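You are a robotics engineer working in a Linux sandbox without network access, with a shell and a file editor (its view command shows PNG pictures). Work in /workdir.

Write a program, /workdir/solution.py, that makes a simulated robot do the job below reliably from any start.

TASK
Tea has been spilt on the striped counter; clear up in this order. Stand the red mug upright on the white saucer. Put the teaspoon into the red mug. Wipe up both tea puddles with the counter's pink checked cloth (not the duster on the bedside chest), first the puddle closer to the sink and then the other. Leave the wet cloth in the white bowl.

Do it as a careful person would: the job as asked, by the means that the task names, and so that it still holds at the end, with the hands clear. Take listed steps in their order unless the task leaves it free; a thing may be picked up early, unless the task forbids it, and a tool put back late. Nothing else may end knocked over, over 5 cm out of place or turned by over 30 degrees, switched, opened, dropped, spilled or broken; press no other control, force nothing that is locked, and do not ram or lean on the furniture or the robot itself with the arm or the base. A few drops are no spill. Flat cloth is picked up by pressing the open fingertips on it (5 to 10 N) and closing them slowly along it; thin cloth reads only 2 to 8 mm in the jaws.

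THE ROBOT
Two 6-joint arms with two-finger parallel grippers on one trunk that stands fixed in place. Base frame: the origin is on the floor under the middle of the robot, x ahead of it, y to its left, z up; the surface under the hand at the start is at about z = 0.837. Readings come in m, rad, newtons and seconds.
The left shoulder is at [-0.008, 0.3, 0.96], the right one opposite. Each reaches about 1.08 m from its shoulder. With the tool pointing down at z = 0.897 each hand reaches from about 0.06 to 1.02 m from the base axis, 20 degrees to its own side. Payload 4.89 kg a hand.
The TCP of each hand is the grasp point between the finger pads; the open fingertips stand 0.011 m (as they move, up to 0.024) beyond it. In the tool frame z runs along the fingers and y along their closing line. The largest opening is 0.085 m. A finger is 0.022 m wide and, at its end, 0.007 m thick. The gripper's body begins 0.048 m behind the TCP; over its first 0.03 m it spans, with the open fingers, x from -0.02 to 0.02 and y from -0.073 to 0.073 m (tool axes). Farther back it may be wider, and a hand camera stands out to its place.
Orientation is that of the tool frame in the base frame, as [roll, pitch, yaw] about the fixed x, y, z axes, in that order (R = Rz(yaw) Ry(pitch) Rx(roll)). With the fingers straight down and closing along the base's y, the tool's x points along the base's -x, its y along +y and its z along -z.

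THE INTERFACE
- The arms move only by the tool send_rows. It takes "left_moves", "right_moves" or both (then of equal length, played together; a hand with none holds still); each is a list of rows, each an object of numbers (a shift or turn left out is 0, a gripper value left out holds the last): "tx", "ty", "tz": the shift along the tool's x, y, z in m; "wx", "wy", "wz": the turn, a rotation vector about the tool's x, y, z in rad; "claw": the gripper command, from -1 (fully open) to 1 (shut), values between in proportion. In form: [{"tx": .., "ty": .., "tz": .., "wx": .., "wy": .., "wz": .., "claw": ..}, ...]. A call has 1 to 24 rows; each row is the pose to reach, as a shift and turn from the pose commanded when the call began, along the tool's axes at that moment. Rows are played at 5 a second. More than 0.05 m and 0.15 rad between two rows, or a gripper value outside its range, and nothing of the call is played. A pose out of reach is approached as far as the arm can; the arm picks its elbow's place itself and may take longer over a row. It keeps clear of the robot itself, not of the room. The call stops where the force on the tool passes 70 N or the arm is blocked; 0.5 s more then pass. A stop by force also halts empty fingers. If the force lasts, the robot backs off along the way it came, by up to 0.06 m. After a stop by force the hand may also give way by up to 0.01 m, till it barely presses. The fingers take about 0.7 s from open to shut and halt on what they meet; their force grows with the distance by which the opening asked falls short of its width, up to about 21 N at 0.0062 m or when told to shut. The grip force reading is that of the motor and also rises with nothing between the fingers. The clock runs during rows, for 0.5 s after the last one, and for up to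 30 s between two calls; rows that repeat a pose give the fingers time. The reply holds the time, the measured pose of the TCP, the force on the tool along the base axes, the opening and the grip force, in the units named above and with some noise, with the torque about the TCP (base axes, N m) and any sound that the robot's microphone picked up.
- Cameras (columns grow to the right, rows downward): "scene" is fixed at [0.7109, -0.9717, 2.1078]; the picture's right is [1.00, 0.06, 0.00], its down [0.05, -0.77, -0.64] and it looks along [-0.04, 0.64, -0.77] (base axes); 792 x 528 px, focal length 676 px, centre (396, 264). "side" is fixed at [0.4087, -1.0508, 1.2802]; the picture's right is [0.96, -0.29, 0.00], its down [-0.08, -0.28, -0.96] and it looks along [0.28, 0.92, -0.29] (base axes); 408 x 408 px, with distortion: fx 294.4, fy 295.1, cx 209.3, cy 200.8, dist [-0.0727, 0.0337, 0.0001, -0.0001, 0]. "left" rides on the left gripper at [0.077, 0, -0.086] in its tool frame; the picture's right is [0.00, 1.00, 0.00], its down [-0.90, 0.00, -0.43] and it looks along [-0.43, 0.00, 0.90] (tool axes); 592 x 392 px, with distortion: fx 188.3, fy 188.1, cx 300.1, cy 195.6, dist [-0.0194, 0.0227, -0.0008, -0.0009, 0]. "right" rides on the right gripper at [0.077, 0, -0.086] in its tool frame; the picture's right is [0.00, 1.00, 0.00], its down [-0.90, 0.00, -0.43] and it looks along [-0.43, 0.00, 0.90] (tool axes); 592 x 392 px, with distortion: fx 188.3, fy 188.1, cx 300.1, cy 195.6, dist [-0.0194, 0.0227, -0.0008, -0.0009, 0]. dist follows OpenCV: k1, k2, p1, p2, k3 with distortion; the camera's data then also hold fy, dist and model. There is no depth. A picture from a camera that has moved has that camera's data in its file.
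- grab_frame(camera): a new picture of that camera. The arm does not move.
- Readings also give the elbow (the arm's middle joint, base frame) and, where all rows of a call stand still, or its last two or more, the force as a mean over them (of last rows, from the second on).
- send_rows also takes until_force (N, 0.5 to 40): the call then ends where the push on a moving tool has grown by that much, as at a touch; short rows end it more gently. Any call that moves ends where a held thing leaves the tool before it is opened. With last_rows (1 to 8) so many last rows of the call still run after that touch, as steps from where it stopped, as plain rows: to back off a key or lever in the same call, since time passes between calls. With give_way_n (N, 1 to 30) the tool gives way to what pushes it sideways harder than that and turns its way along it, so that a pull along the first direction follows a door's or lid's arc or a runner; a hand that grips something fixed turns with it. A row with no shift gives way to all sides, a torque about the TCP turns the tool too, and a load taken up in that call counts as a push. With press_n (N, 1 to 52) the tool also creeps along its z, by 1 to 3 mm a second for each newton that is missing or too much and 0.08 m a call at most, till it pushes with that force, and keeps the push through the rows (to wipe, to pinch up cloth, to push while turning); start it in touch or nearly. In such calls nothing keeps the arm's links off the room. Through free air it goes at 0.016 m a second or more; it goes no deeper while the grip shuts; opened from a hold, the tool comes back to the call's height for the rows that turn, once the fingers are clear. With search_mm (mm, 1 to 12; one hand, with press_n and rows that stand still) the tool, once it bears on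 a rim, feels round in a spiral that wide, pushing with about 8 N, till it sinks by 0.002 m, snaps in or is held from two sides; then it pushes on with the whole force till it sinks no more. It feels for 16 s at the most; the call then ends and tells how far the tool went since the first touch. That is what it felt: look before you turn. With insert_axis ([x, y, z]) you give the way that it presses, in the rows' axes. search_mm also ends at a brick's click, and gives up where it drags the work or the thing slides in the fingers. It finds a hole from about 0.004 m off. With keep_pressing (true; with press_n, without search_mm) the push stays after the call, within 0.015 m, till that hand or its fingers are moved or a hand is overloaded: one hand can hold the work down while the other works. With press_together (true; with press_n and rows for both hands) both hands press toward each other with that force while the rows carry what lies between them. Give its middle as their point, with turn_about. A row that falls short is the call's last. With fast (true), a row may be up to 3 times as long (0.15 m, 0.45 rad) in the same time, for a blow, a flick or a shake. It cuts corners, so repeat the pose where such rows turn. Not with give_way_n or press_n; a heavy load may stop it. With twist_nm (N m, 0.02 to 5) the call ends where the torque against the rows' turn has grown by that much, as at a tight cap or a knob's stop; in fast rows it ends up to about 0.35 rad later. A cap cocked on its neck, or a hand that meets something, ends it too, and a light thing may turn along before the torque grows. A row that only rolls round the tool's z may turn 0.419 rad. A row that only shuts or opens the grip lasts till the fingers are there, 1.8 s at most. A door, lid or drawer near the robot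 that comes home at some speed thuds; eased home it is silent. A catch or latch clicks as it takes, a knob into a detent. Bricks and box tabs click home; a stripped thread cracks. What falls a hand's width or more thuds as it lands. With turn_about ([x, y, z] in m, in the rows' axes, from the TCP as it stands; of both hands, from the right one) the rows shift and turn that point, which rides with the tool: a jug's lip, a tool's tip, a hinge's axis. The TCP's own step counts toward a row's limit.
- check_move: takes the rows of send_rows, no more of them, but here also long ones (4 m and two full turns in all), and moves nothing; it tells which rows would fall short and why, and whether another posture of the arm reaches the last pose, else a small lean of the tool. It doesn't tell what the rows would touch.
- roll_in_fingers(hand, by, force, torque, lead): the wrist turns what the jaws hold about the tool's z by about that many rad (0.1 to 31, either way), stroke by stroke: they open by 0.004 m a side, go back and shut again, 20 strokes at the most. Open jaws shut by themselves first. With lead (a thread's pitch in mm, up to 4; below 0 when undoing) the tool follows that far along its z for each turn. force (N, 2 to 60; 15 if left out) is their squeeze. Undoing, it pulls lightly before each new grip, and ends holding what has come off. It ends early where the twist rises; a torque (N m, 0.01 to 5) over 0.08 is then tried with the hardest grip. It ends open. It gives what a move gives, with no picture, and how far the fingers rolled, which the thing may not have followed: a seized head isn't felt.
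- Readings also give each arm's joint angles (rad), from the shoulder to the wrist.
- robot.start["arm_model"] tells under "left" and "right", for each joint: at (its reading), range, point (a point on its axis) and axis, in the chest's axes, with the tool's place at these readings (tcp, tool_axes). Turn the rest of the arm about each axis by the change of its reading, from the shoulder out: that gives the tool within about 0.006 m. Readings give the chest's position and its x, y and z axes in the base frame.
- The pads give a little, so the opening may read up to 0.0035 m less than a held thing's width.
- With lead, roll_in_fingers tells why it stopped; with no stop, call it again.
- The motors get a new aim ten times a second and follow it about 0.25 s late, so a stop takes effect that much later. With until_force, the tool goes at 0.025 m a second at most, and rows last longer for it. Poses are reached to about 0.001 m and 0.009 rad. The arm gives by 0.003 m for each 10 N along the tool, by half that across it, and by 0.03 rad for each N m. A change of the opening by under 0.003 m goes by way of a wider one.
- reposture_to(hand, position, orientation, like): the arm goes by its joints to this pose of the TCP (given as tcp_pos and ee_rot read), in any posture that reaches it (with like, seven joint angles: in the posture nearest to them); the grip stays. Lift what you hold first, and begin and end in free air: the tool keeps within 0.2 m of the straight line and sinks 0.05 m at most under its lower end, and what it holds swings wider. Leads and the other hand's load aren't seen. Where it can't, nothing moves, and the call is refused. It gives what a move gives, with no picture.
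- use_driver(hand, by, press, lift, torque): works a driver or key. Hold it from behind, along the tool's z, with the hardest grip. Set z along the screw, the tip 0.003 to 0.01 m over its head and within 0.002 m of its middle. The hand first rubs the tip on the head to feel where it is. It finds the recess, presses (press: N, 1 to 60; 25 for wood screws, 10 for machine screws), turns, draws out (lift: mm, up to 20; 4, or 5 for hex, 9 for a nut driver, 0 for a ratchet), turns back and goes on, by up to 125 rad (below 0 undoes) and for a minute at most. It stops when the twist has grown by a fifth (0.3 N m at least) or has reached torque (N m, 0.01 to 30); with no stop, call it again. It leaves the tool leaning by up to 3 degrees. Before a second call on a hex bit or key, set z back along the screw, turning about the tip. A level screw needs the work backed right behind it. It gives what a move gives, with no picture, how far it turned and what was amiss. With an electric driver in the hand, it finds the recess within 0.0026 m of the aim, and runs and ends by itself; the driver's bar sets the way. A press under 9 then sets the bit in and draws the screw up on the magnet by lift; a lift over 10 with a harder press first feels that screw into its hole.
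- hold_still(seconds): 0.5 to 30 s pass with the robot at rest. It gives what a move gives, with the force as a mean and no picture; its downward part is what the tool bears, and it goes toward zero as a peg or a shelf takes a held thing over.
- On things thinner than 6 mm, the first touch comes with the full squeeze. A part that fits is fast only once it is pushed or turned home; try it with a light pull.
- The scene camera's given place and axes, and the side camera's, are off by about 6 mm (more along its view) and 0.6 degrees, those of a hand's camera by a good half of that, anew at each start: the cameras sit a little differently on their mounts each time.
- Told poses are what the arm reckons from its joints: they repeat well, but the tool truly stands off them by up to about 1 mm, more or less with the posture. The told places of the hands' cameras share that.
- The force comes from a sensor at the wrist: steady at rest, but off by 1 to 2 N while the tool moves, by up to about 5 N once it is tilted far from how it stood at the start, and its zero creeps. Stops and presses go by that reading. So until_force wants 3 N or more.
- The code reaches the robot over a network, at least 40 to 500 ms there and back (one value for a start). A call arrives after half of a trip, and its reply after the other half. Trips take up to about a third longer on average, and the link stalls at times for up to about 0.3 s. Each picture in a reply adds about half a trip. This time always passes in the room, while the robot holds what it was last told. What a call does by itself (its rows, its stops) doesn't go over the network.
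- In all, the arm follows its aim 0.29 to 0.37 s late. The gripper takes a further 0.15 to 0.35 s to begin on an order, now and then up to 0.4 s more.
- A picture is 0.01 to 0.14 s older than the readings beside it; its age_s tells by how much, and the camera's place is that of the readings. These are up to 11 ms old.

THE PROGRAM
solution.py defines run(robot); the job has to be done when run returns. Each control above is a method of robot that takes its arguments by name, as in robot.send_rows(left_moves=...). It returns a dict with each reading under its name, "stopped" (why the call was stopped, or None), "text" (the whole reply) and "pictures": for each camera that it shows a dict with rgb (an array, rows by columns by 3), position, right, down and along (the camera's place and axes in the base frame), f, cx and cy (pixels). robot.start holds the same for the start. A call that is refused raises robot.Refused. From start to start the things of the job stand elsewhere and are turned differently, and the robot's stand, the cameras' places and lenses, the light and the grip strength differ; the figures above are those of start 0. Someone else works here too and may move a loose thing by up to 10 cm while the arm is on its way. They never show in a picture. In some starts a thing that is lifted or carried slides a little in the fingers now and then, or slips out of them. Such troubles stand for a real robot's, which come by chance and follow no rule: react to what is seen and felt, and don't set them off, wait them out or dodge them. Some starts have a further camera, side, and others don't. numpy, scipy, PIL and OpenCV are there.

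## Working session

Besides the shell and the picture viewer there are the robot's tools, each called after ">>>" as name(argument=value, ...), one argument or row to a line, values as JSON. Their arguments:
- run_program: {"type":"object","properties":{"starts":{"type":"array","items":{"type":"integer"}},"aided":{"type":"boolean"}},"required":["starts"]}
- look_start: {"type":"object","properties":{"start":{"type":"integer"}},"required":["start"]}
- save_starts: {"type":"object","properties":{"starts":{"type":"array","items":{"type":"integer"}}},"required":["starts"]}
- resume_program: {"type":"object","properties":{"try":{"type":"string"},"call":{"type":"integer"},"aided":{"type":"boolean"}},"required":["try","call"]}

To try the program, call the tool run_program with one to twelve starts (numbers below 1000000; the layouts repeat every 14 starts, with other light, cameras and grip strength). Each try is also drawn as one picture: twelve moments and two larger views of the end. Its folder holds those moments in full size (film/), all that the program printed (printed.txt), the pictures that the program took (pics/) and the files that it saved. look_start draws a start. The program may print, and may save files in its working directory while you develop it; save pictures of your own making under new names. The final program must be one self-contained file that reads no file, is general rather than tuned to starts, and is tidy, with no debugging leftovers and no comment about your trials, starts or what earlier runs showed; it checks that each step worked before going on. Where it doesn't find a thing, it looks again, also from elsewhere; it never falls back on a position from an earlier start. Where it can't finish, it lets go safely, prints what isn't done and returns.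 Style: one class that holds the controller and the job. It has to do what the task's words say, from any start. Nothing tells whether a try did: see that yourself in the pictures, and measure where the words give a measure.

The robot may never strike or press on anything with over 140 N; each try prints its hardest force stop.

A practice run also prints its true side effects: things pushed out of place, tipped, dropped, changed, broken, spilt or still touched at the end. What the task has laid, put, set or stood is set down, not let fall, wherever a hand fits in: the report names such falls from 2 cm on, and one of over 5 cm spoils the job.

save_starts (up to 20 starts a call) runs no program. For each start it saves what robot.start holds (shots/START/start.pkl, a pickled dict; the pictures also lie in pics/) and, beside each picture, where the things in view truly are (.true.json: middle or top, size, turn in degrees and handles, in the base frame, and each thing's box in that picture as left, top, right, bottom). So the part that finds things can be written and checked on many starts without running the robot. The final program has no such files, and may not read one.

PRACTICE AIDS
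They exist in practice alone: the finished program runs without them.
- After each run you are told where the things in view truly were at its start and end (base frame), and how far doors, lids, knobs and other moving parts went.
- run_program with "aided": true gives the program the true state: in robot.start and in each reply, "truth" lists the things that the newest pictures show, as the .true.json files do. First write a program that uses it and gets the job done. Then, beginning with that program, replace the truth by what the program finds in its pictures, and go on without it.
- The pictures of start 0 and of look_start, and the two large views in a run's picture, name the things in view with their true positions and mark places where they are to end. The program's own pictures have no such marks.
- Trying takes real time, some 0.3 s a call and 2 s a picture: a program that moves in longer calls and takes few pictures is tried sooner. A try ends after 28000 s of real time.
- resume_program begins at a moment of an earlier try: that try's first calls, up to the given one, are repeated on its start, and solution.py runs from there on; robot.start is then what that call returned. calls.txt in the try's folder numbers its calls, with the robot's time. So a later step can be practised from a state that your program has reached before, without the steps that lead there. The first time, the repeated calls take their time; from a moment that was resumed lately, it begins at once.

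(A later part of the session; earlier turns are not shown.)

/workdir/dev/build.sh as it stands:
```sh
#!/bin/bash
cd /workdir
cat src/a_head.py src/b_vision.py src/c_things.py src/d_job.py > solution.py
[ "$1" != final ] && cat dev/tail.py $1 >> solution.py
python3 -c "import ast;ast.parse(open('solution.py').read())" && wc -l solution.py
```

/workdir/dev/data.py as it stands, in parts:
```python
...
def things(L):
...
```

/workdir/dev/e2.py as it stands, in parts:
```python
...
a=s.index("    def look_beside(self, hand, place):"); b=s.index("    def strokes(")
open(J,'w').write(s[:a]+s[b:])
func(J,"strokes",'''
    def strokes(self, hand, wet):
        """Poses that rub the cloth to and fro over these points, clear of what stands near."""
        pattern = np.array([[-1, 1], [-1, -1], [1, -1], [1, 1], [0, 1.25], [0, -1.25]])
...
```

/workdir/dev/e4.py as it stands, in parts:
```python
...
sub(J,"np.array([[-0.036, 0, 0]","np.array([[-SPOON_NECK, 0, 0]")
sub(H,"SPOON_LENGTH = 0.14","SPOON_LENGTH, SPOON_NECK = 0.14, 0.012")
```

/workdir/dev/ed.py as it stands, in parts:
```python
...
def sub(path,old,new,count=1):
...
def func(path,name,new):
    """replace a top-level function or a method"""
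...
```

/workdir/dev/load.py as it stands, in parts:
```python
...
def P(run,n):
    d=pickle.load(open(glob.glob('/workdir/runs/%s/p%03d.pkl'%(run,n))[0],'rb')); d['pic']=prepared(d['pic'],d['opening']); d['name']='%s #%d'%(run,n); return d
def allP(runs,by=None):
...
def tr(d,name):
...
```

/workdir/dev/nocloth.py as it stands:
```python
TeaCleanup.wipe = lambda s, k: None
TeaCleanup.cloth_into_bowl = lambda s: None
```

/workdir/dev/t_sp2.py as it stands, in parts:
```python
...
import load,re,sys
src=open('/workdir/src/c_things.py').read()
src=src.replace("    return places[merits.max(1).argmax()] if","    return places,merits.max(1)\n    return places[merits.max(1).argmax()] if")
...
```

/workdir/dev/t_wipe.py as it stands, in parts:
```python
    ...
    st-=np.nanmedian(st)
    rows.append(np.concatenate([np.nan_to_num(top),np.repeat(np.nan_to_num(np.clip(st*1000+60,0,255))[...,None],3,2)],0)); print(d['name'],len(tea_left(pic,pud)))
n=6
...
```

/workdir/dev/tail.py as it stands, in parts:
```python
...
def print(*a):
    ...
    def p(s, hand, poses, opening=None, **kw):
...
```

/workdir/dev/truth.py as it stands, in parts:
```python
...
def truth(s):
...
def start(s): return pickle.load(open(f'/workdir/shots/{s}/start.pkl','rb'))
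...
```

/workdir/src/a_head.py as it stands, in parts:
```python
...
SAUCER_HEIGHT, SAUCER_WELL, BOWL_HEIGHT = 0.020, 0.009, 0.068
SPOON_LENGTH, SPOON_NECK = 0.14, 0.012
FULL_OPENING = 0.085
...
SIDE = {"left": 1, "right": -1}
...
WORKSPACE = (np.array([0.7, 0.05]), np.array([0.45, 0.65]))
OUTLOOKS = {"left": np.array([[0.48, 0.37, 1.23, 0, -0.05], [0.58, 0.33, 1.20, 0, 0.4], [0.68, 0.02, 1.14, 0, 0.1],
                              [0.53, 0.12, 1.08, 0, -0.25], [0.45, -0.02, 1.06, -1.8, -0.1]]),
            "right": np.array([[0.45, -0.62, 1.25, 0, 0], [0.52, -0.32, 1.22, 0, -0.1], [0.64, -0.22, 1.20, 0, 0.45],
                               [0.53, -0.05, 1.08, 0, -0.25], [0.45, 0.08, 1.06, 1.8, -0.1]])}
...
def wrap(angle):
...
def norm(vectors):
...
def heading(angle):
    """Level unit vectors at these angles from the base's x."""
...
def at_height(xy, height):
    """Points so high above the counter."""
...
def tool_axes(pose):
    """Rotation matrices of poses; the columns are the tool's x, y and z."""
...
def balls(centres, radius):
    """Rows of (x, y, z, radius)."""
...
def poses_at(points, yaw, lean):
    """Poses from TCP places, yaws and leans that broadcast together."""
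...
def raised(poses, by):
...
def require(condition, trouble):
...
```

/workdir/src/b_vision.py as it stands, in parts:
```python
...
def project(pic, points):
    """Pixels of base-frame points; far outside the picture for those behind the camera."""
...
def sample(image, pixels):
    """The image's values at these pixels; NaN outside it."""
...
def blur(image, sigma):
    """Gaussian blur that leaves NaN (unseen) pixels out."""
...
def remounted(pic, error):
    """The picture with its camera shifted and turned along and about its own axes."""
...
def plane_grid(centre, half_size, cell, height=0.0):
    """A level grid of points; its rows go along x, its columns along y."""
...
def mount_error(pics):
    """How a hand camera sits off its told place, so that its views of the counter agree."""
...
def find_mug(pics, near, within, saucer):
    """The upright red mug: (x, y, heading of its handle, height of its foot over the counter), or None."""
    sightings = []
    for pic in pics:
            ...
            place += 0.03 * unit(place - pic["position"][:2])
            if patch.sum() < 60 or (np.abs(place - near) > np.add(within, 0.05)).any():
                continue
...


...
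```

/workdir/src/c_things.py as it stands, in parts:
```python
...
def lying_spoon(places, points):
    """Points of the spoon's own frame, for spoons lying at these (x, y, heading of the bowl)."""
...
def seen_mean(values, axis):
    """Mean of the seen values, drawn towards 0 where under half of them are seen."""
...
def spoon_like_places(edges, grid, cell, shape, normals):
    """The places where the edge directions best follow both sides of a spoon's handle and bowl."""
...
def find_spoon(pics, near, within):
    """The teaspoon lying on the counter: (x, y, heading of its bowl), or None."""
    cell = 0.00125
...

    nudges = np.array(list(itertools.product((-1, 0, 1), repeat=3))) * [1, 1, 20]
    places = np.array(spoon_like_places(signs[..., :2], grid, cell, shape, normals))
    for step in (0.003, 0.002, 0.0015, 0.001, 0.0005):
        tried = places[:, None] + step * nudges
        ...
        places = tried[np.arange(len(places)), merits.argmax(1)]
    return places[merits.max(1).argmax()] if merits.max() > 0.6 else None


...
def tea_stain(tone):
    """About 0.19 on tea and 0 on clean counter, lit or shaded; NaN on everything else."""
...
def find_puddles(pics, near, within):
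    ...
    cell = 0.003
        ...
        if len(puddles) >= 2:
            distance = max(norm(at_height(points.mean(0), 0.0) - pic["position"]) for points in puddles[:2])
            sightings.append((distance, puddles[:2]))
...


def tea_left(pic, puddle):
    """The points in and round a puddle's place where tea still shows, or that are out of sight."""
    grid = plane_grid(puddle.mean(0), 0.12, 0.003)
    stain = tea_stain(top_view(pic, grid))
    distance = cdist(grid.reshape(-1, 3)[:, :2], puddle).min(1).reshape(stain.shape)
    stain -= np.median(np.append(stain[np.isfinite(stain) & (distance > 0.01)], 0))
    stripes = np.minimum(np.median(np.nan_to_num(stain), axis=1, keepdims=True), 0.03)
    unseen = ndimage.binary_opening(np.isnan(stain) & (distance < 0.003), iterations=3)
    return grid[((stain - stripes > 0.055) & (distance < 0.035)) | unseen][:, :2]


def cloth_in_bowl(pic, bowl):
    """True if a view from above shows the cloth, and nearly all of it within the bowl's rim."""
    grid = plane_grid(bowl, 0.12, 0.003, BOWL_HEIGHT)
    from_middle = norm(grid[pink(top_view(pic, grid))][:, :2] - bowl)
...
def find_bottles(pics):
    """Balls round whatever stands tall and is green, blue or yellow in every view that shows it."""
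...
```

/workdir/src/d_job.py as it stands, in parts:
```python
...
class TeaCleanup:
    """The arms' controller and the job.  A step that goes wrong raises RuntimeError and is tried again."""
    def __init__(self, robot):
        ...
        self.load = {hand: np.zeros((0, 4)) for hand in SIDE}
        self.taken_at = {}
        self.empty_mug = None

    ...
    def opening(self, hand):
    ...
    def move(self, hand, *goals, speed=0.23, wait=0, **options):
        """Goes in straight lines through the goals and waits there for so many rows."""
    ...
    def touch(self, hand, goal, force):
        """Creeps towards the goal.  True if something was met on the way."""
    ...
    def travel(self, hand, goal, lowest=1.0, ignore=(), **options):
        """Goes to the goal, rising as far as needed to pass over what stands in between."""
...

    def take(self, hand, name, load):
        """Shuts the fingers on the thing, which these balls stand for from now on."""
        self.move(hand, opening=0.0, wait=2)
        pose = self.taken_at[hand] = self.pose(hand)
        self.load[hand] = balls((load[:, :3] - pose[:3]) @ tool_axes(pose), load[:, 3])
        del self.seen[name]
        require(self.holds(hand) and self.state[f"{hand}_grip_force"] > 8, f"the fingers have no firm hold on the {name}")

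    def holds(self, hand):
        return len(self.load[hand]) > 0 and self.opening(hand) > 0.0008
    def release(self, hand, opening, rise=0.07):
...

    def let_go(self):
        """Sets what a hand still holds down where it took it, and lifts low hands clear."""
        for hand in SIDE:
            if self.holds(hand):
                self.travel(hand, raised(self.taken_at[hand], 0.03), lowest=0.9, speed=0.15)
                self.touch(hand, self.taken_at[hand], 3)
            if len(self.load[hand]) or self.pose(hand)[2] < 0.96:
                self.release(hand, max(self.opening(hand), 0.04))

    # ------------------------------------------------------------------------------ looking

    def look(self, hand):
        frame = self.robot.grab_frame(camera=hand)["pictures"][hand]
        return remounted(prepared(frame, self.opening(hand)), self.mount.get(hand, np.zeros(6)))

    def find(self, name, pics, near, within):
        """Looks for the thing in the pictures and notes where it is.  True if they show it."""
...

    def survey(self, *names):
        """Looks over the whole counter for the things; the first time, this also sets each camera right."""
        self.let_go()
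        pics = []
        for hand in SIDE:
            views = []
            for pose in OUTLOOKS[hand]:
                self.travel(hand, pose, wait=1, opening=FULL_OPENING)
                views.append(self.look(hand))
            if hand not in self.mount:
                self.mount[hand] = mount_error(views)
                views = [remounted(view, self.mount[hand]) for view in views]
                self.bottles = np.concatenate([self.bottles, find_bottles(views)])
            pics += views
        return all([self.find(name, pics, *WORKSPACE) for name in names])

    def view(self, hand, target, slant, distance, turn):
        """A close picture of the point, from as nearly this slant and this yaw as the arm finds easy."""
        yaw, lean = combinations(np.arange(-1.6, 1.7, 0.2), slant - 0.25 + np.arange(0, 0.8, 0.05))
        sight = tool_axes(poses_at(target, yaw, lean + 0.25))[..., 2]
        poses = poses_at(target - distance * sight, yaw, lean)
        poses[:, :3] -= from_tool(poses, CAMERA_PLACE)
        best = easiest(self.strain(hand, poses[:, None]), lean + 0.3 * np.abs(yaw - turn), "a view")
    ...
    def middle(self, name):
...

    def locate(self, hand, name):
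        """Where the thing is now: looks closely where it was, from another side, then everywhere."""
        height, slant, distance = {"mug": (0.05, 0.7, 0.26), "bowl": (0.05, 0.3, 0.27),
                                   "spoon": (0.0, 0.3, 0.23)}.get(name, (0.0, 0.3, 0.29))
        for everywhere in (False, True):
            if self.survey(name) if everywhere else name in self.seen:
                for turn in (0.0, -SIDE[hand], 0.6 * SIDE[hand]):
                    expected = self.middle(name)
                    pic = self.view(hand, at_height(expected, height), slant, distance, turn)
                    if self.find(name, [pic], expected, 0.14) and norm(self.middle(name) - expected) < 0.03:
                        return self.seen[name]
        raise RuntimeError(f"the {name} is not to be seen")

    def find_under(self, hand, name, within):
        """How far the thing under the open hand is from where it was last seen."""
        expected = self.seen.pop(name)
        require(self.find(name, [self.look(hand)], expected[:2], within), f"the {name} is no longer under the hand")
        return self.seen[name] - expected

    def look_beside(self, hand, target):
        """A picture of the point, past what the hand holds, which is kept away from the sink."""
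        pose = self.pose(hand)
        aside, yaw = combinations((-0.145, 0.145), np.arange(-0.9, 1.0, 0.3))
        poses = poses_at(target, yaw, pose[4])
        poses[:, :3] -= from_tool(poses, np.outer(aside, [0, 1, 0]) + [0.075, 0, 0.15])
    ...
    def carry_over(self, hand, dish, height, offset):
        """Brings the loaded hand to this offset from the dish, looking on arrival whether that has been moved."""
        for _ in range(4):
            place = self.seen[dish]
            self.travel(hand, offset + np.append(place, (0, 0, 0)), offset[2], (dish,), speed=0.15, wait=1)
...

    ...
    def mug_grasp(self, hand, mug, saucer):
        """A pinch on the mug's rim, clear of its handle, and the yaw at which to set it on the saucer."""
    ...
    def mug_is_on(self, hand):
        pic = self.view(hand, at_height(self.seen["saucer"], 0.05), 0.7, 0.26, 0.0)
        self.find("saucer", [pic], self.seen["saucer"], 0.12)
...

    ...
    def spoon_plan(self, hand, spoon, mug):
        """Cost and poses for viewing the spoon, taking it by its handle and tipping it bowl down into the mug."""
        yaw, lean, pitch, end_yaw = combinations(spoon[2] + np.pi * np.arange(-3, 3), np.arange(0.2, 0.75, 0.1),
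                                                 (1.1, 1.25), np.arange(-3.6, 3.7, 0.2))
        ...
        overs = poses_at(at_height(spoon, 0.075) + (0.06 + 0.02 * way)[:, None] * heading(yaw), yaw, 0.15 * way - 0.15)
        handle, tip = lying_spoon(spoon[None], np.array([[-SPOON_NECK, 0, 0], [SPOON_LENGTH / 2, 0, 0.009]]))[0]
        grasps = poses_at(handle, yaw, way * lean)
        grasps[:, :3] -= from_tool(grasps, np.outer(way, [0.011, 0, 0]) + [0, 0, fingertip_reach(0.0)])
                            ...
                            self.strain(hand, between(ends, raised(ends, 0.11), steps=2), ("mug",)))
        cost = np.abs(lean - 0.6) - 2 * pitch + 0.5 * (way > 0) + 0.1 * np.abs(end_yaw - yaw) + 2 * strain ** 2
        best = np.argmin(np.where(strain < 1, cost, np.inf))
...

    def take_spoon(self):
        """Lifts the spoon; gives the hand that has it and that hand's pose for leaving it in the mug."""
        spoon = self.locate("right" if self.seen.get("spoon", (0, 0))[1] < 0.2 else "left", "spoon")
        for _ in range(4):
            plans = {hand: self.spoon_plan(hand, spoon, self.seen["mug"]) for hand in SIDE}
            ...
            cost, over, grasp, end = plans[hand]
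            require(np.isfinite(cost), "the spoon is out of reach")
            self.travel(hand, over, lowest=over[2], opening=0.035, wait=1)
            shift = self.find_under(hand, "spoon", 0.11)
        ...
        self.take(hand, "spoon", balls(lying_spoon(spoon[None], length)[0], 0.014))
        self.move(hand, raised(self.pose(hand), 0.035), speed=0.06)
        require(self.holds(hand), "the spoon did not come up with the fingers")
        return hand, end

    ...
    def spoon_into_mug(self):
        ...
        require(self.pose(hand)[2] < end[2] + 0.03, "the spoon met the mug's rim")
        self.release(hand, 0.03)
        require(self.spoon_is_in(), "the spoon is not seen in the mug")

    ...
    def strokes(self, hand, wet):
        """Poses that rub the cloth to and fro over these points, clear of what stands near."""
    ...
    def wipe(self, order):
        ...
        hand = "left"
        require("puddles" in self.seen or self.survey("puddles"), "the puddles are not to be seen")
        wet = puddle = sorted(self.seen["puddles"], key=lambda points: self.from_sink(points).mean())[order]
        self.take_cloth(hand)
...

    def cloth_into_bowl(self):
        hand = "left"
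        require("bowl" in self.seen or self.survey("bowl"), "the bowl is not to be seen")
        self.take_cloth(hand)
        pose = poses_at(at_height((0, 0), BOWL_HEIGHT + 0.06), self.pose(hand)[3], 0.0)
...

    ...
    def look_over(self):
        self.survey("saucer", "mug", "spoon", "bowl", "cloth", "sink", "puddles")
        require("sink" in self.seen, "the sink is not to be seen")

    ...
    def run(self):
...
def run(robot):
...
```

View /tmp/a.png

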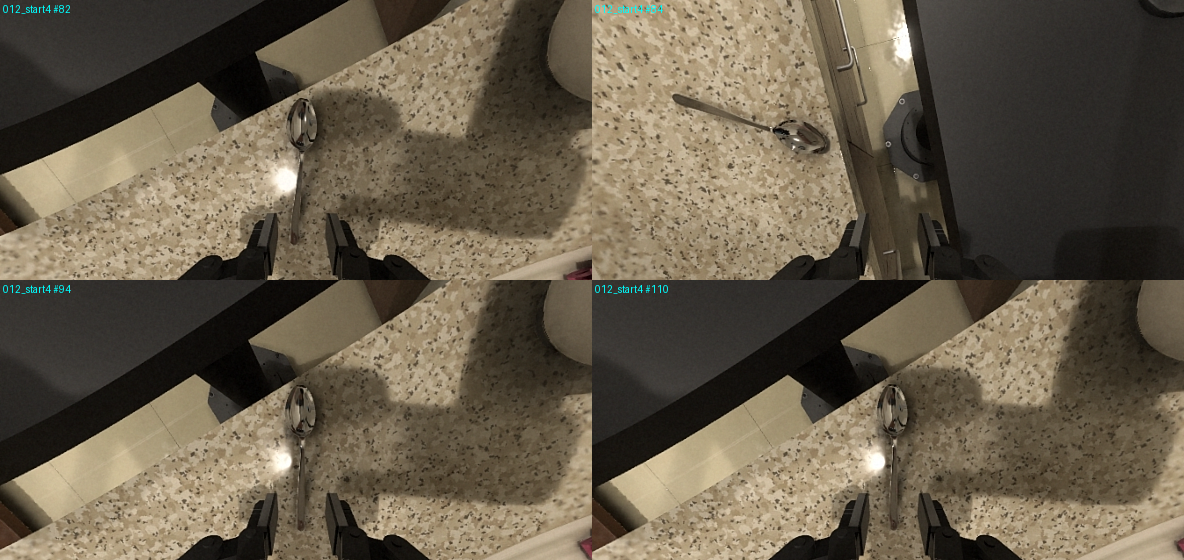

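```bash
cd /workdir/dev; cat > t_sp3.py <<'EOF'
from load import *
import multiprocessing as mp
src=open('/workdir/src/c_things.py').read()
src=src[:src.index("    return places[merits.max(1).argmax()] if")]+"    return places,merits.max(1),parts(places)\n"
src=src.replace("    nudges = np","""    def parts(places):
        values = sample(signs, (lying_spoon(places, probes) - grid[0, 0])[..., 1::-1] / cell)
        double = 2 * (places[:, 2, None, None, None, None] + normals)
        values[..., 0] = values[..., 0] * np.cos(double) + values[..., 1] * np.sin(double)
        wide = sample(signs, (lying_spoon(places, np.array([shape + np.sign(shape) * [0, o, 0] for o in (0.012,0.018,0.024)])) - grid[0, 0])[..., 1::-1] / cell)
        return seen_mean(values, 4).reshape(len(places), 3, 4, -1), seen_mean(wide,4).reshape(len(places),3,4,-1)
    nudges = np""").replace("    for step in (0.003, 0.002, 0.0015","    places=np.concatenate([places,EXTRA])\n    for step in (0.003, 0.002, 0.0015")
exec(src)
def one(run):
    global EXTRA
    rng=np.random.default_rng(0); rows=[]
    fs=sorted(glob.glob(run+'/p*.pkl')); mount=pickle.load(open(fs[-1],'rb'))['mount']
    for d in allP(run.split('/')[-1],lambda d:len(d['load'])==0 and tr(d,'spoon') is not None and tr(d,'spoon')[3]<0.85 and norm(at_height(tr(d,'spoon'),0)-d['pic']['position'])<0.27):
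        if d['hand'] not in d['mount'] and d['hand'] in mount: d['pic']=remounted(d['pic'],mount[d['hand']])
        t=tr(d,'spoon'); a=rng.uniform(0,6.3,20); a[:4]=t[2]+np.array([0,0,np.pi,np.pi])
        EXTRA=np.concatenate([t[None,:3],t[:3]+heading(a)*rng.uniform(0.03,0.08,(20,1))])
        rows.append((d['name'],t,*find_spoon([d['pic']],t[:2],0.13)))
    return rows
with mp.Pool(2) as p: R=sum(p.map(one,sorted(sum([glob.glob('/workdir/runs/'+a) for a in sys.argv[1:]],[]))),[])
pickle.dump(R,open('/tmp/sp3.pkl','wb'))
EOF
time python3 t_sp3.py '008*' '009*' '011*' '012*'; cat > t_sp4.py <<'EOF'
from load import *
R=pickle.load(open('/tmp/sp3.pkl','rb'))
T=[];F=[];N=[];A=[]
for name,t,pl,m,(pa,wide) in R:
    d=norm(pl[:,:2]-t[:2]); k=np.where((d<0.015)&(abs(wrap(pl[:,2]-t[2]))<0.3),m,-9).argmax(); j=np.where(d[:25]>0.07,m[:25],-9).argmax()
    u=lambda i:np.round([pa[i,2,:,5].max(),pa[i,2,:,5].mean(),wide[i,:,:,5].mean(),pa[i,2,:,2].min()],2)
    T.append((round(m[k],2),name,u(k))); F.append((round(m[j],2),name,u(j),pl[j])); N+=list(m[30:]); A+=list(m[26:30])
print(len(R))
for x in sorted(T,key=lambda x:x[0])[:12]: print(*x)
print()
for x in sorted(F,key=lambda x:-x[0])[:14]: print(*x)
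print('null',np.percentile(N,(50,90,99,99.9)),'along',np.percentile(A,(50,90,99)))
print('true unlike',np.percentile([x[2] for x in T],(50,90,100),axis=0))
EOF
python3 t_sp4.py
```

```text
131
0.19 012/2 #18 [0.   0.   0.   0.39]
0.29 009/9 #55 [0. 0. 0. 0.]
0.31 009/9 #65 [0. 0. 0. 0.]
0.31 009/9 #75 [0. 0. 0. 0.]
0.33 009/9 #47 [0. 0. 0. 0.]
0.45 009/9 #67 [0.   0.   0.   0.12]
0.46 009/9 #57 [0.   0.   0.   0.11]
0.47 009/9 #77 [0.   0.   0.   0.16]
0.51 012/4 #94 [0.   0.   0.07 0.47]
0.52 012/4 #110 [0.   0.   0.06 0.49]
0.58 012/4 #18 [0.   0.   0.06 0.5 ]
0.58 012/4 #90 [0.   0.   0.06 0.32]

0.69 009/9 #53 [0.01 0.   0.   0.  ] [0.306 0.049 4.772]
0.67 012/4 #82 [0.45 0.17 0.14 0.  ] [0.226 0.124 4.491]
0.64 009/9 #63 [0.01 0.   0.   0.  ] [0.303 0.051 4.762]
0.63 009/9 #73 [0.05 0.01 0.   0.  ] [0.303 0.051 4.762]
0.59 011/9 #44 [0.13 0.03 0.   0.  ] [ 0.308 -0.016  1.407]
0.57 012/4 #3 [0.45 0.12 0.14 0.  ] [0.227 0.122 4.441]
0.55 009/7 #43 [0. 0. 0. 0.] [0.311 0.087 4.822]
0.55 012/4 #22 [0.33 0.12 0.1  0.  ] [0.228 0.138 4.421]
0.55 012/4 #108 [0.   0.   0.   0.34] [0.255 0.07  1.606]
0.54 012/2 #50 [0.   0.   0.   0.48] [0.401 0.356 4.692]
0.54 012/4 #84 [0.   0.   0.   0.36] [0.255 0.07  1.596]
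0.54 012/4 #92 [0.   0.   0.   0.29] [0.255 0.073 1.606]
0.53 011/15 #44 [0. 0. 0. 0.] [0.316 0.081 1.623]
0.53 012/4 #100 [0.   0.   0.   0.35] [0.255 0.068 1.606]
null [0.132 0.274 0.48  0.587] along [0.294 0.486 0.598]
true unlike [[0.   0.   0.   0.4 ]
 [0.   0.   0.06 0.52]
 [0.25 0.06 0.1  0.68]]
real	0m34.904s
user	0m47.532s
sys	0m4.643s
```

```bash
cd /workdir/dev; sed -i "s/pud=min(d\['seen'\]\['puddles'\],key=.*/pud=sorted(d['seen']['puddles'],key=lambda q:-q.mean(0)[1])[ORD[d['name']]]/" t_wipe.py; sed -i "s/^rows=\[\]/import re\nORD={}\nfor f in sum([glob.glob('..\/runs\/%s\/log.txt'%r) for r in sys.argv[1].split()],[]):\n    L=re.findall(r'#(\\\\d+) look left\\\\n(?: .*\\\\n)*LEFT \\\\d+ (\\\\d+)',open(f).read())\n    for n,k in L: ORD['%s #%s'%(f.split('\/')[2].replace('_start','\/'),n)]=int(k!=L[0][1])\nrows=[]/" t_wipe.py; python3 t_wipe.py '011_start9 011_start16 011_start7 011_start13' | tr '\n' ';'; grep -B3 LEFT ../runs/011_start9/log.txt | grep travel | cut -c1-90
```

```text
011/13 #115 0;011/13 #121 0;011/16 #76 2;011/16 #82 0;011/7 #74 0;011/7 #80 0;011/9 #74 17;011/9 #80 12;011/9 #86 15;011/9 #92 6;011/9 #98 0;#73 160.1 l travel<look_beside [ 0.6547 -0.1426  0.9836 -0.5966 -0.002 ] err 3.5 F [0.3, 0
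#79 175.8 l travel<look_beside [ 0.6547 -0.1419  0.9844 -0.6016 -0.002 ] err 2.7 F [-0.5, 
#85 191.2 l travel<look_beside [ 0.6551 -0.1423  0.9835 -0.6006 -0.007 ] err 3.7 F [-0.5, 
#91 207.0 l travel<look_beside [ 0.6543 -0.1427  0.984  -0.6006 -0.002 ] err 3.3 F [-0.6, 
#97 223.0 l travel<look_beside [ 0.7477 -0.0336  0.9821  0.0006 -0.005 ] err 5.1 F [-0.5, 
```

View /tmp/w.png

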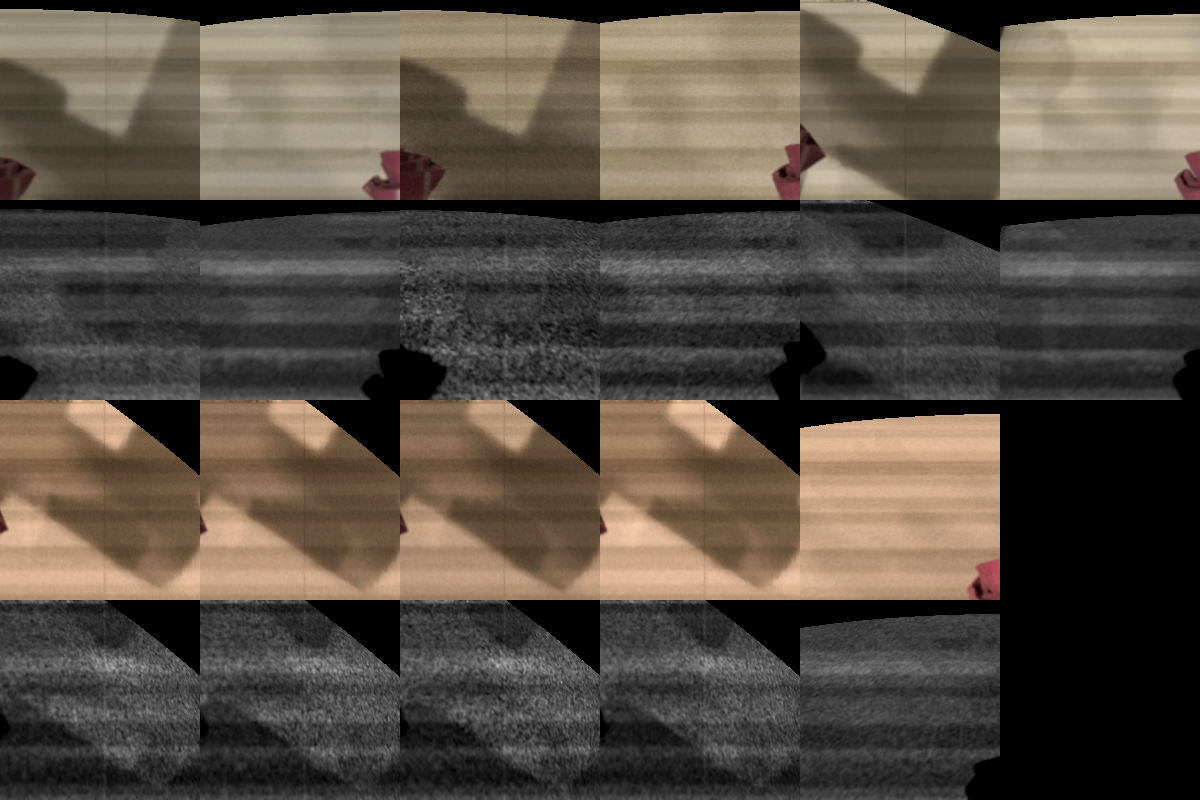

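```bash
cd /workdir/dev && cat > e5.py <<'EOF'
from ed import *
func(C,"tea_left",'''
def tea_left(pic, puddle):
    """The points in and round a puddle's place where tea still shows, or that are out of sight."""
    grid = plane_grid(puddle.mean(0), 0.12, 0.003)
    top = sample(blur(pic["tone"], 2.0), project(pic, grid))
    stain, light = tea_stain(top), top[..., 1]
    distance = cdist(grid.reshape(-1, 3)[:, :2], puddle).min(1).reshape(stain.shape)
    dry = np.isfinite(stain) & (distance > 0.01)
    require(dry.sum() > 100, "the counter round the puddle is not to be seen")
    stain -= np.polyval(np.polyfit(light[dry], stain[dry], 1), light)
    stripes = np.minimum(np.median(np.nan_to_num(stain), axis=1, keepdims=True), 0.03)
    unseen = ndimage.binary_opening(np.isnan(stain) & (distance < 0.003), iterations=3)
    return grid[((stain - stripes > 0.05) & (distance < 0.035)) | unseen][:, :2]
''')
sub(C,'''    """The teaspoon lying on the counter: (x, y, heading of its bowl), or None."""''','''    """The lying teaspoon: (x, y, heading of its bowl), or None.  Less proof is asked where it is expected."""''')
sub(C,'''    places = np.array(spoon_like_places(signs[..., :2], grid, cell, shape, normals))
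''','''    expected = [near] if len(near) == 3 else []
    places = np.array(expected + spoon_like_places(signs[..., :2], grid, cell, shape, normals))
''')
sub(C,'''    return places[merits.max(1).argmax()] if merits.max() > 0.6 else None''','''    needed = np.where(bool(expected) & (norm(places[:, :2] - near[:2]) < 0.015), 0.42, 0.55 + 0.17 / len(pics))
    surplus = merits.max(1) - needed
    return places[surplus.argmax()] if surplus.max() > 0 else None''')
sub(V,"(np.abs(place - near) > np.add(within, 0.05))","(np.abs(place - near[:2]) > np.add(within, 0.05))")
sub(H,"SPOON_LENGTH, SPOON_NECK = 0.14, 0.012","SPOON_LENGTH = 0.14")
sub(J,"handle, tip = lying_spoon(spoon[None], np.array([[-SPOON_NECK, 0, 0]","neck, tip = lying_spoon(spoon[None], np.array([[-0.003, 0, 0]")
sub(J,"poses_at(handle, yaw, way * lean)","poses_at(neck, yaw, way * lean)")
sub(J,"taking it by its handle","taking it by its neck")
sub(J,"np.arange(0.2, 0.75, 0.1),","np.arange(0.3, 0.85, 0.1),")
sub(J,"np.abs(lean - 0.6) - 2 * pitch","np.abs(lean - 0.7) - 2 * pitch")
sub(J,"        self.taken_at = {}\n","        self.taken = {}\n        self.surveys = 0\n")
func(J,"take",'''
    def take(self, hand, name, load):
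        """Shuts the fingers on the thing, which these balls stand for from now on."""
        self.move(hand, opening=0.0, wait=2)
        pose = self.pose(hand)
        self.taken[hand] = name, self.seen.pop(name), pose
        self.load[hand] = balls((load[:, :3] - pose[:3]) @ tool_axes(pose), load[:, 3])
        require(self.holds(hand) and self.state[f"{hand}_grip_force"] > 8, f"the fingers have no firm hold on the {name}")
''')
func(J,"let_go",'''
    def let_go(self):
        """Sets what a hand still holds down where it took it, and lifts low hands clear."""
        for hand in SIDE:
            if len(self.load[hand]):
                name, place, pose = self.taken[hand]
                if self.holds(hand):
                    self.travel(hand, raised(pose, 0.03), lowest=0.9, speed=0.15)
                    self.touch(hand, pose, 3)
                self.seen[name] = place.copy()
                self.seen[name][..., :2] += (self.pose(hand) - pose)[:2]
            if len(self.load[hand]) or self.pose(hand)[2] < 0.96:
                self.release(hand, max(self.opening(hand), 0.04))
''')
func(J,"survey",'''
    def survey(self, *names):
        """Looks over the whole counter, each time from other places; the first time also sets the cameras right."""
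        self.let_go()
        pics, aside = [], (0.0, 0.07, -0.07)[self.surveys % 3]
        self.surveys += 1
        for hand in SIDE:
            views = []
            for pose in [OUTLOOKS[hand][0], *(OUTLOOKS[hand][1:] + [0, aside, 0, 0, 0])]:
                self.travel(hand, pose, wait=1, opening=FULL_OPENING)
                views.append(self.look(hand))
            if hand not in self.mount:
                self.mount[hand] = mount_error(views)
                views = [remounted(view, self.mount[hand]) for view in views]
                self.bottles = np.concatenate([self.bottles, find_bottles(views)])
            pics += views
        return all([self.find(name, pics, *WORKSPACE) for name in names])

    def where(self, name):
        require(name in self.seen or self.survey(name), f"no sight of the {name}")
        return self.seen[name]
''')
func(J,"locate",'''
    def locate(self, hand, name):
        """Where the thing is now: looks closely where it was, from other sides, then everywhere."""
        height, slant, distance = (0.05, 0.7, 0.26) if name == "mug" else (0.0, 0.3, 0.29)
        for _ in range(2):
            self.where(name)
            for turn in (0.0, -SIDE[hand], 0.6 * SIDE[hand]):
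                expected = self.middle(name)
                pic = self.view(hand, at_height(expected, height), slant, distance, turn)
                if self.find(name, [pic], expected, 0.14) and norm(self.middle(name) - expected) < 0.03:
                    return self.seen[name]
            del self.seen[name]
        raise RuntimeError(f"no close sight of the {name}")
''')
func(J,"find_under",'''
    def find_under(self, hand, name, within):
        """How far the thing under the open hand is from where it was last seen; looks again from higher up."""
        expected, pose = self.seen.pop(name), self.pose(hand)
        for rise in (0.0, 0.05, 0.1):
            if rise:
                self.move(hand, raised(pose, rise), wait=1)
            if self.find(name, [self.look(hand)], expected, within):
                return self.seen[name] - expected
        raise RuntimeError(f"the {name} is no longer under the hand")
''')
sub(J,'''        spoon = self.locate("right" if self.seen.get("spoon", (0, 0))[1] < 0.2 else "left", "spoon")
''','''        spoon = self.where("spoon")
''')
sub(J,'''            require(np.isfinite(cost), "the spoon is out of reach")
''','''            if np.isinf(cost):
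                del self.seen["spoon"]
                raise RuntimeError("the spoon is out of reach")
''')
sub(J,'''        self.move(hand, raised(self.pose(hand), 0.035), speed=0.06)
        require(self.holds(hand), "the spoon did not come up''','''        require(self.opening(hand) < 0.015, "the fingers did not close on the spoon's neck")
        self.move(hand, raised(self.pose(hand), 0.035), speed=0.06)
        require(self.holds(hand), "the spoon did not come up''')
sub(J,"self.release(hand, 0.03)\n","self.release(hand, 0.022, 0.09)\n")
sub(J,'''        require("puddles" in self.seen or self.survey("puddles"), "the puddles are not to be seen")
        wet = puddle = sorted(self.seen["puddles"],''','''        wet = puddle = sorted(self.where("puddles"),''')
sub(J,'''        require("bowl" in self.seen or self.survey("bowl"), "the bowl is not to be seen")
''','''        self.where("bowl")
''')
sub(J,'''        require("sink" in self.seen, "the sink is not to be seen")''','''        self.where("sink")''')
sub(J,'''        for _ in range(4):
            try:''','''        for _ in range(6):
            try:''')
EOF
python3 e5.py; python3 t_wipe.py '010* 011*' | awk '{printf $3" "}'; echo; python3 t_plan.py | sed -E 's/ +/ /g' | grep -E "^ [lr]" | paste - - | awk '{print NR-1, $2, $7, $8, $14,$15, "|", $18, $23, $24, $30, $31}'
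```

```text
0 0 0 0 0 2 0 0 0 0 0 0 0 0 0 0 0 0 0 0 0 0 0 0 0 0 0 0 0 0 0 
0 0.09 0.89 -0.7 0. 0.55 | 0.01 0.89 -0.7 0.8 0.55
1 0.01 0.314 -0.7 0.4 0.55 | 0.09 0.314 -0.7 -0.6 0.55
2 0.00 -2.007 -0.7 -2. 0.55 | 0.91 -2.007 -0.6 -2. 0.65
3 0.55 -0.157 0.7 -0.2 -0.55 | 0.04 2.985 -0.7 2.6 0.55
4 0.01 -0.541 -0.7 -0.6 0.55 | 0.03 -0.541 -0.7 -0.6 0.55
5 0.11 -1.745 -0.6 -1.8 0.65 | 0.59 -1.745 -0.3 -1.8 0.95
6 0.11 -1.85 -0.6 -1.8 0.65 | 0.55 -1.85 -0.3 -1.8 0.95
7 0.04 0.419 -0.7 0. 0.55 | 0.00 0.419 -0.7 0.4 0.55
8 0.06 0.995 -0.7 0.4 0.55 | 0.03 0.995 -0.7 1.2 0.55
9 0.73 -2.583 -0.5 -2.6 0.75 | 1.64 0.3 ] -0.95 ]
10 0.67 -0.89 0.7 0.8 -0.55 | 0.01 2.251 -0.7 2.2 0.55
11 0.01 -0.925 -0.7 -1. 0.55 | 0.03 -0.925 -0.7 -1.2 0.55
12 0.00 -1.972 -0.7 -2. 0.55 | 0.46 -1.972 -0.3 -1.8 0.95
13 0.05 -3.142 -0.7 -2.6 0.55 | 0.09 3.142 -0.7 2.4 0.55
```

```bash
cd /workdir/dev && python3 - <<'EOF'
from ed import *
sub(C,'sample(blur(pic["tone"], 2.0), project(pic, grid))','sample(blur(pic["tone"], 1.5), project(pic, grid))')
sub(J,'pic = self.view(hand, at_height(self.seen["saucer"], 0.05), 0.7','pic = self.view(hand, at_height(self.where("saucer"), 0.05), 0.7')
EOF
python3 t_wipe.py '010* 011*' | awk '{printf $3" "}'; echo; cat > t_mc.py <<'EOF'
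from load import *
import multiprocessing as mp
exec(open('/workdir/src/d_job.py').read())
class R: pass
LOAD=P('011_start7',74)['load']; S7=P('011_start7',26)
def one(s):
    rng=np.random.default_rng(s); out=[]
    r=R(); r.start=start(s); j=TeaCleanup(r); T=things(truth(s)); j.pose=lambda h:OUTLOOKS[h][0]
    d=pickle.load(open(sorted(glob.glob('/workdir/runs/00[89]_start%d/p026.pkl'%s))[0],'rb')); j.bottles=d['bottles']; base=d['seen']
    x0=base['cloth'].mean(0)[0]-0.342
    def moved(name,r):
        while 1:
            v=base[name].copy(); v[:2]+=heading(rng.uniform(0,6.3))[:2]*rng.uniform(0.04,0.1)
            if len(v)>2: v[2]+=rng.uniform(-.5,.5)
            pts=v[None,:2] if name!='spoon' else v[:2]+np.outer(np.linspace(-.06,.06,5),heading(v[2])[:2])
            if pts[:,0].min()<x0+r*0.7 or pts[:,0].max()>x0+0.84-r: continue
            if all(norm(pts-base[o][:2]).min()>r+0.08 for o in ('saucer','bowl') if o!=name) and norm(j.bottles[:,:2]-v[:2]).min()>r+0.03: return v
    for k in range(14):
        j.seen=dict(base); j.seen['mug']=np.r_[base['saucer'],0,0]; sp=moved('spoon',0.015)
        c=[j.spoon_plan(h,sp,j.seen['mug'])[0] for h in SIDE]
        if min(c)==np.inf: out.append(('spoon',s,sp,'saucer',base['saucer'],'bowl',base['bowl']))
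        j.seen=dict(base); m=moved('mug',0.045)
        try: j.mug_grasp('right',m,base['saucer'])
        except RuntimeError: out.append(('mug',s,m))
        sa=j.seen['saucer']=moved('saucer',0.075)
        try: j.mug_grasp('right',base['mug'],sa)
        except RuntimeError: out.append(('saucer',s,sa))
        j.seen['mug']=np.r_[sa,0,0]
        if min(j.spoon_plan(h,base['spoon'],sa)[0] for h in SIDE)==np.inf: out.append(('saucer-spoon',s,sa,base['spoon']))
        j.load['left']=LOAD
        for p in base['puddles']:
            try: j.strokes('left',p)
            except RuntimeError: out.append(('wipe',s,sa,round(norm(p-sa).min()-0.075,3)))
        j.load['left']=LOAD[:0]
    return out
with mp.Pool(2) as p:
    for o in sum(p.map(one,range(14)),[]): print(*o)
EOF
time python3 t_mc.py
```

```text
0 0 0 0 0 6 0 0 0 0 0 0 0 0 0 0 0 0 0 0 0 0 0 0 0 0 0 0 0 0 0 multiprocessing.pool.RemoteTraceback: 
"""
Traceback (most recent call last):
  File "/workdir/dev/t_mc.py", line 19, in one
    j.seen=dict(base); j.seen['mug']=np.r_[base['saucer'],0,0]; sp=moved('spoon',0.015)
                                                                   ~~~~~^^^^^^^^^^^^^^^
  File "/workdir/dev/t_mc.py", line 13, in moved
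    v=base[name].copy(); v[:2]+=heading(rng.uniform(0,6.3))[:2]*rng.uniform(0.04,0.1)
      ~~~~^^^^^^
KeyError: 'spoon'
"""

The above exception was the direct cause of the following exception:

Traceback (most recent call last):
  File "/workdir/dev/t_mc.py", line 37, in <module>
    for o in sum(p.map(one,range(14)),[]): print(*o)
                 ~~~~~^^^^^^^^^^^^^^^
KeyError: 'spoon'

real	3m46.484s
user	6m27.076s
sys	0m7.217s
```

```bash
cd /workdir/dev && sed -i "s/base=d\['seen'\]/base=d['seen']; base['spoon']=np.array(T['spoon'][:3])/; s/range(14):\$/range(12):/" t_mc.py && time python3 t_mc.py
```

```text
wipe 4 [ 0.516 -0.209] -0.001
wipe 4 [ 0.528 -0.168] -0.013
spoon 7 [ 0.43   0.149 -2.713] saucer [ 0.577 -0.297] bowl [0.381 0.259]
saucer-spoon 9 [ 0.396 -0.086] [0.437 0.004 0.559]
saucer-spoon 9 [ 0.437 -0.126] [0.437 0.004 0.559]
saucer-spoon 9 [ 0.416 -0.117] [0.437 0.004 0.559]
saucer-spoon 9 [ 0.385 -0.092] [0.437 0.004 0.559]
spoon 9 [ 0.442 -0.045  0.192] saucer [ 0.422 -0.167] bowl [0.429 0.408]
real	4m9.154s
user	6m44.338s
sys	0m7.273s
```

```bash
cd /workdir/dev && python3 - <<'EOF'
from ed import *
sub(J,"np.arange(0.3, 0.85, 0.1),","np.arange(0.1, 0.85, 0.1),")
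EOF
cd ..; dev/build.sh dev/nocloth.py
```

```text
1135 solution.py
```

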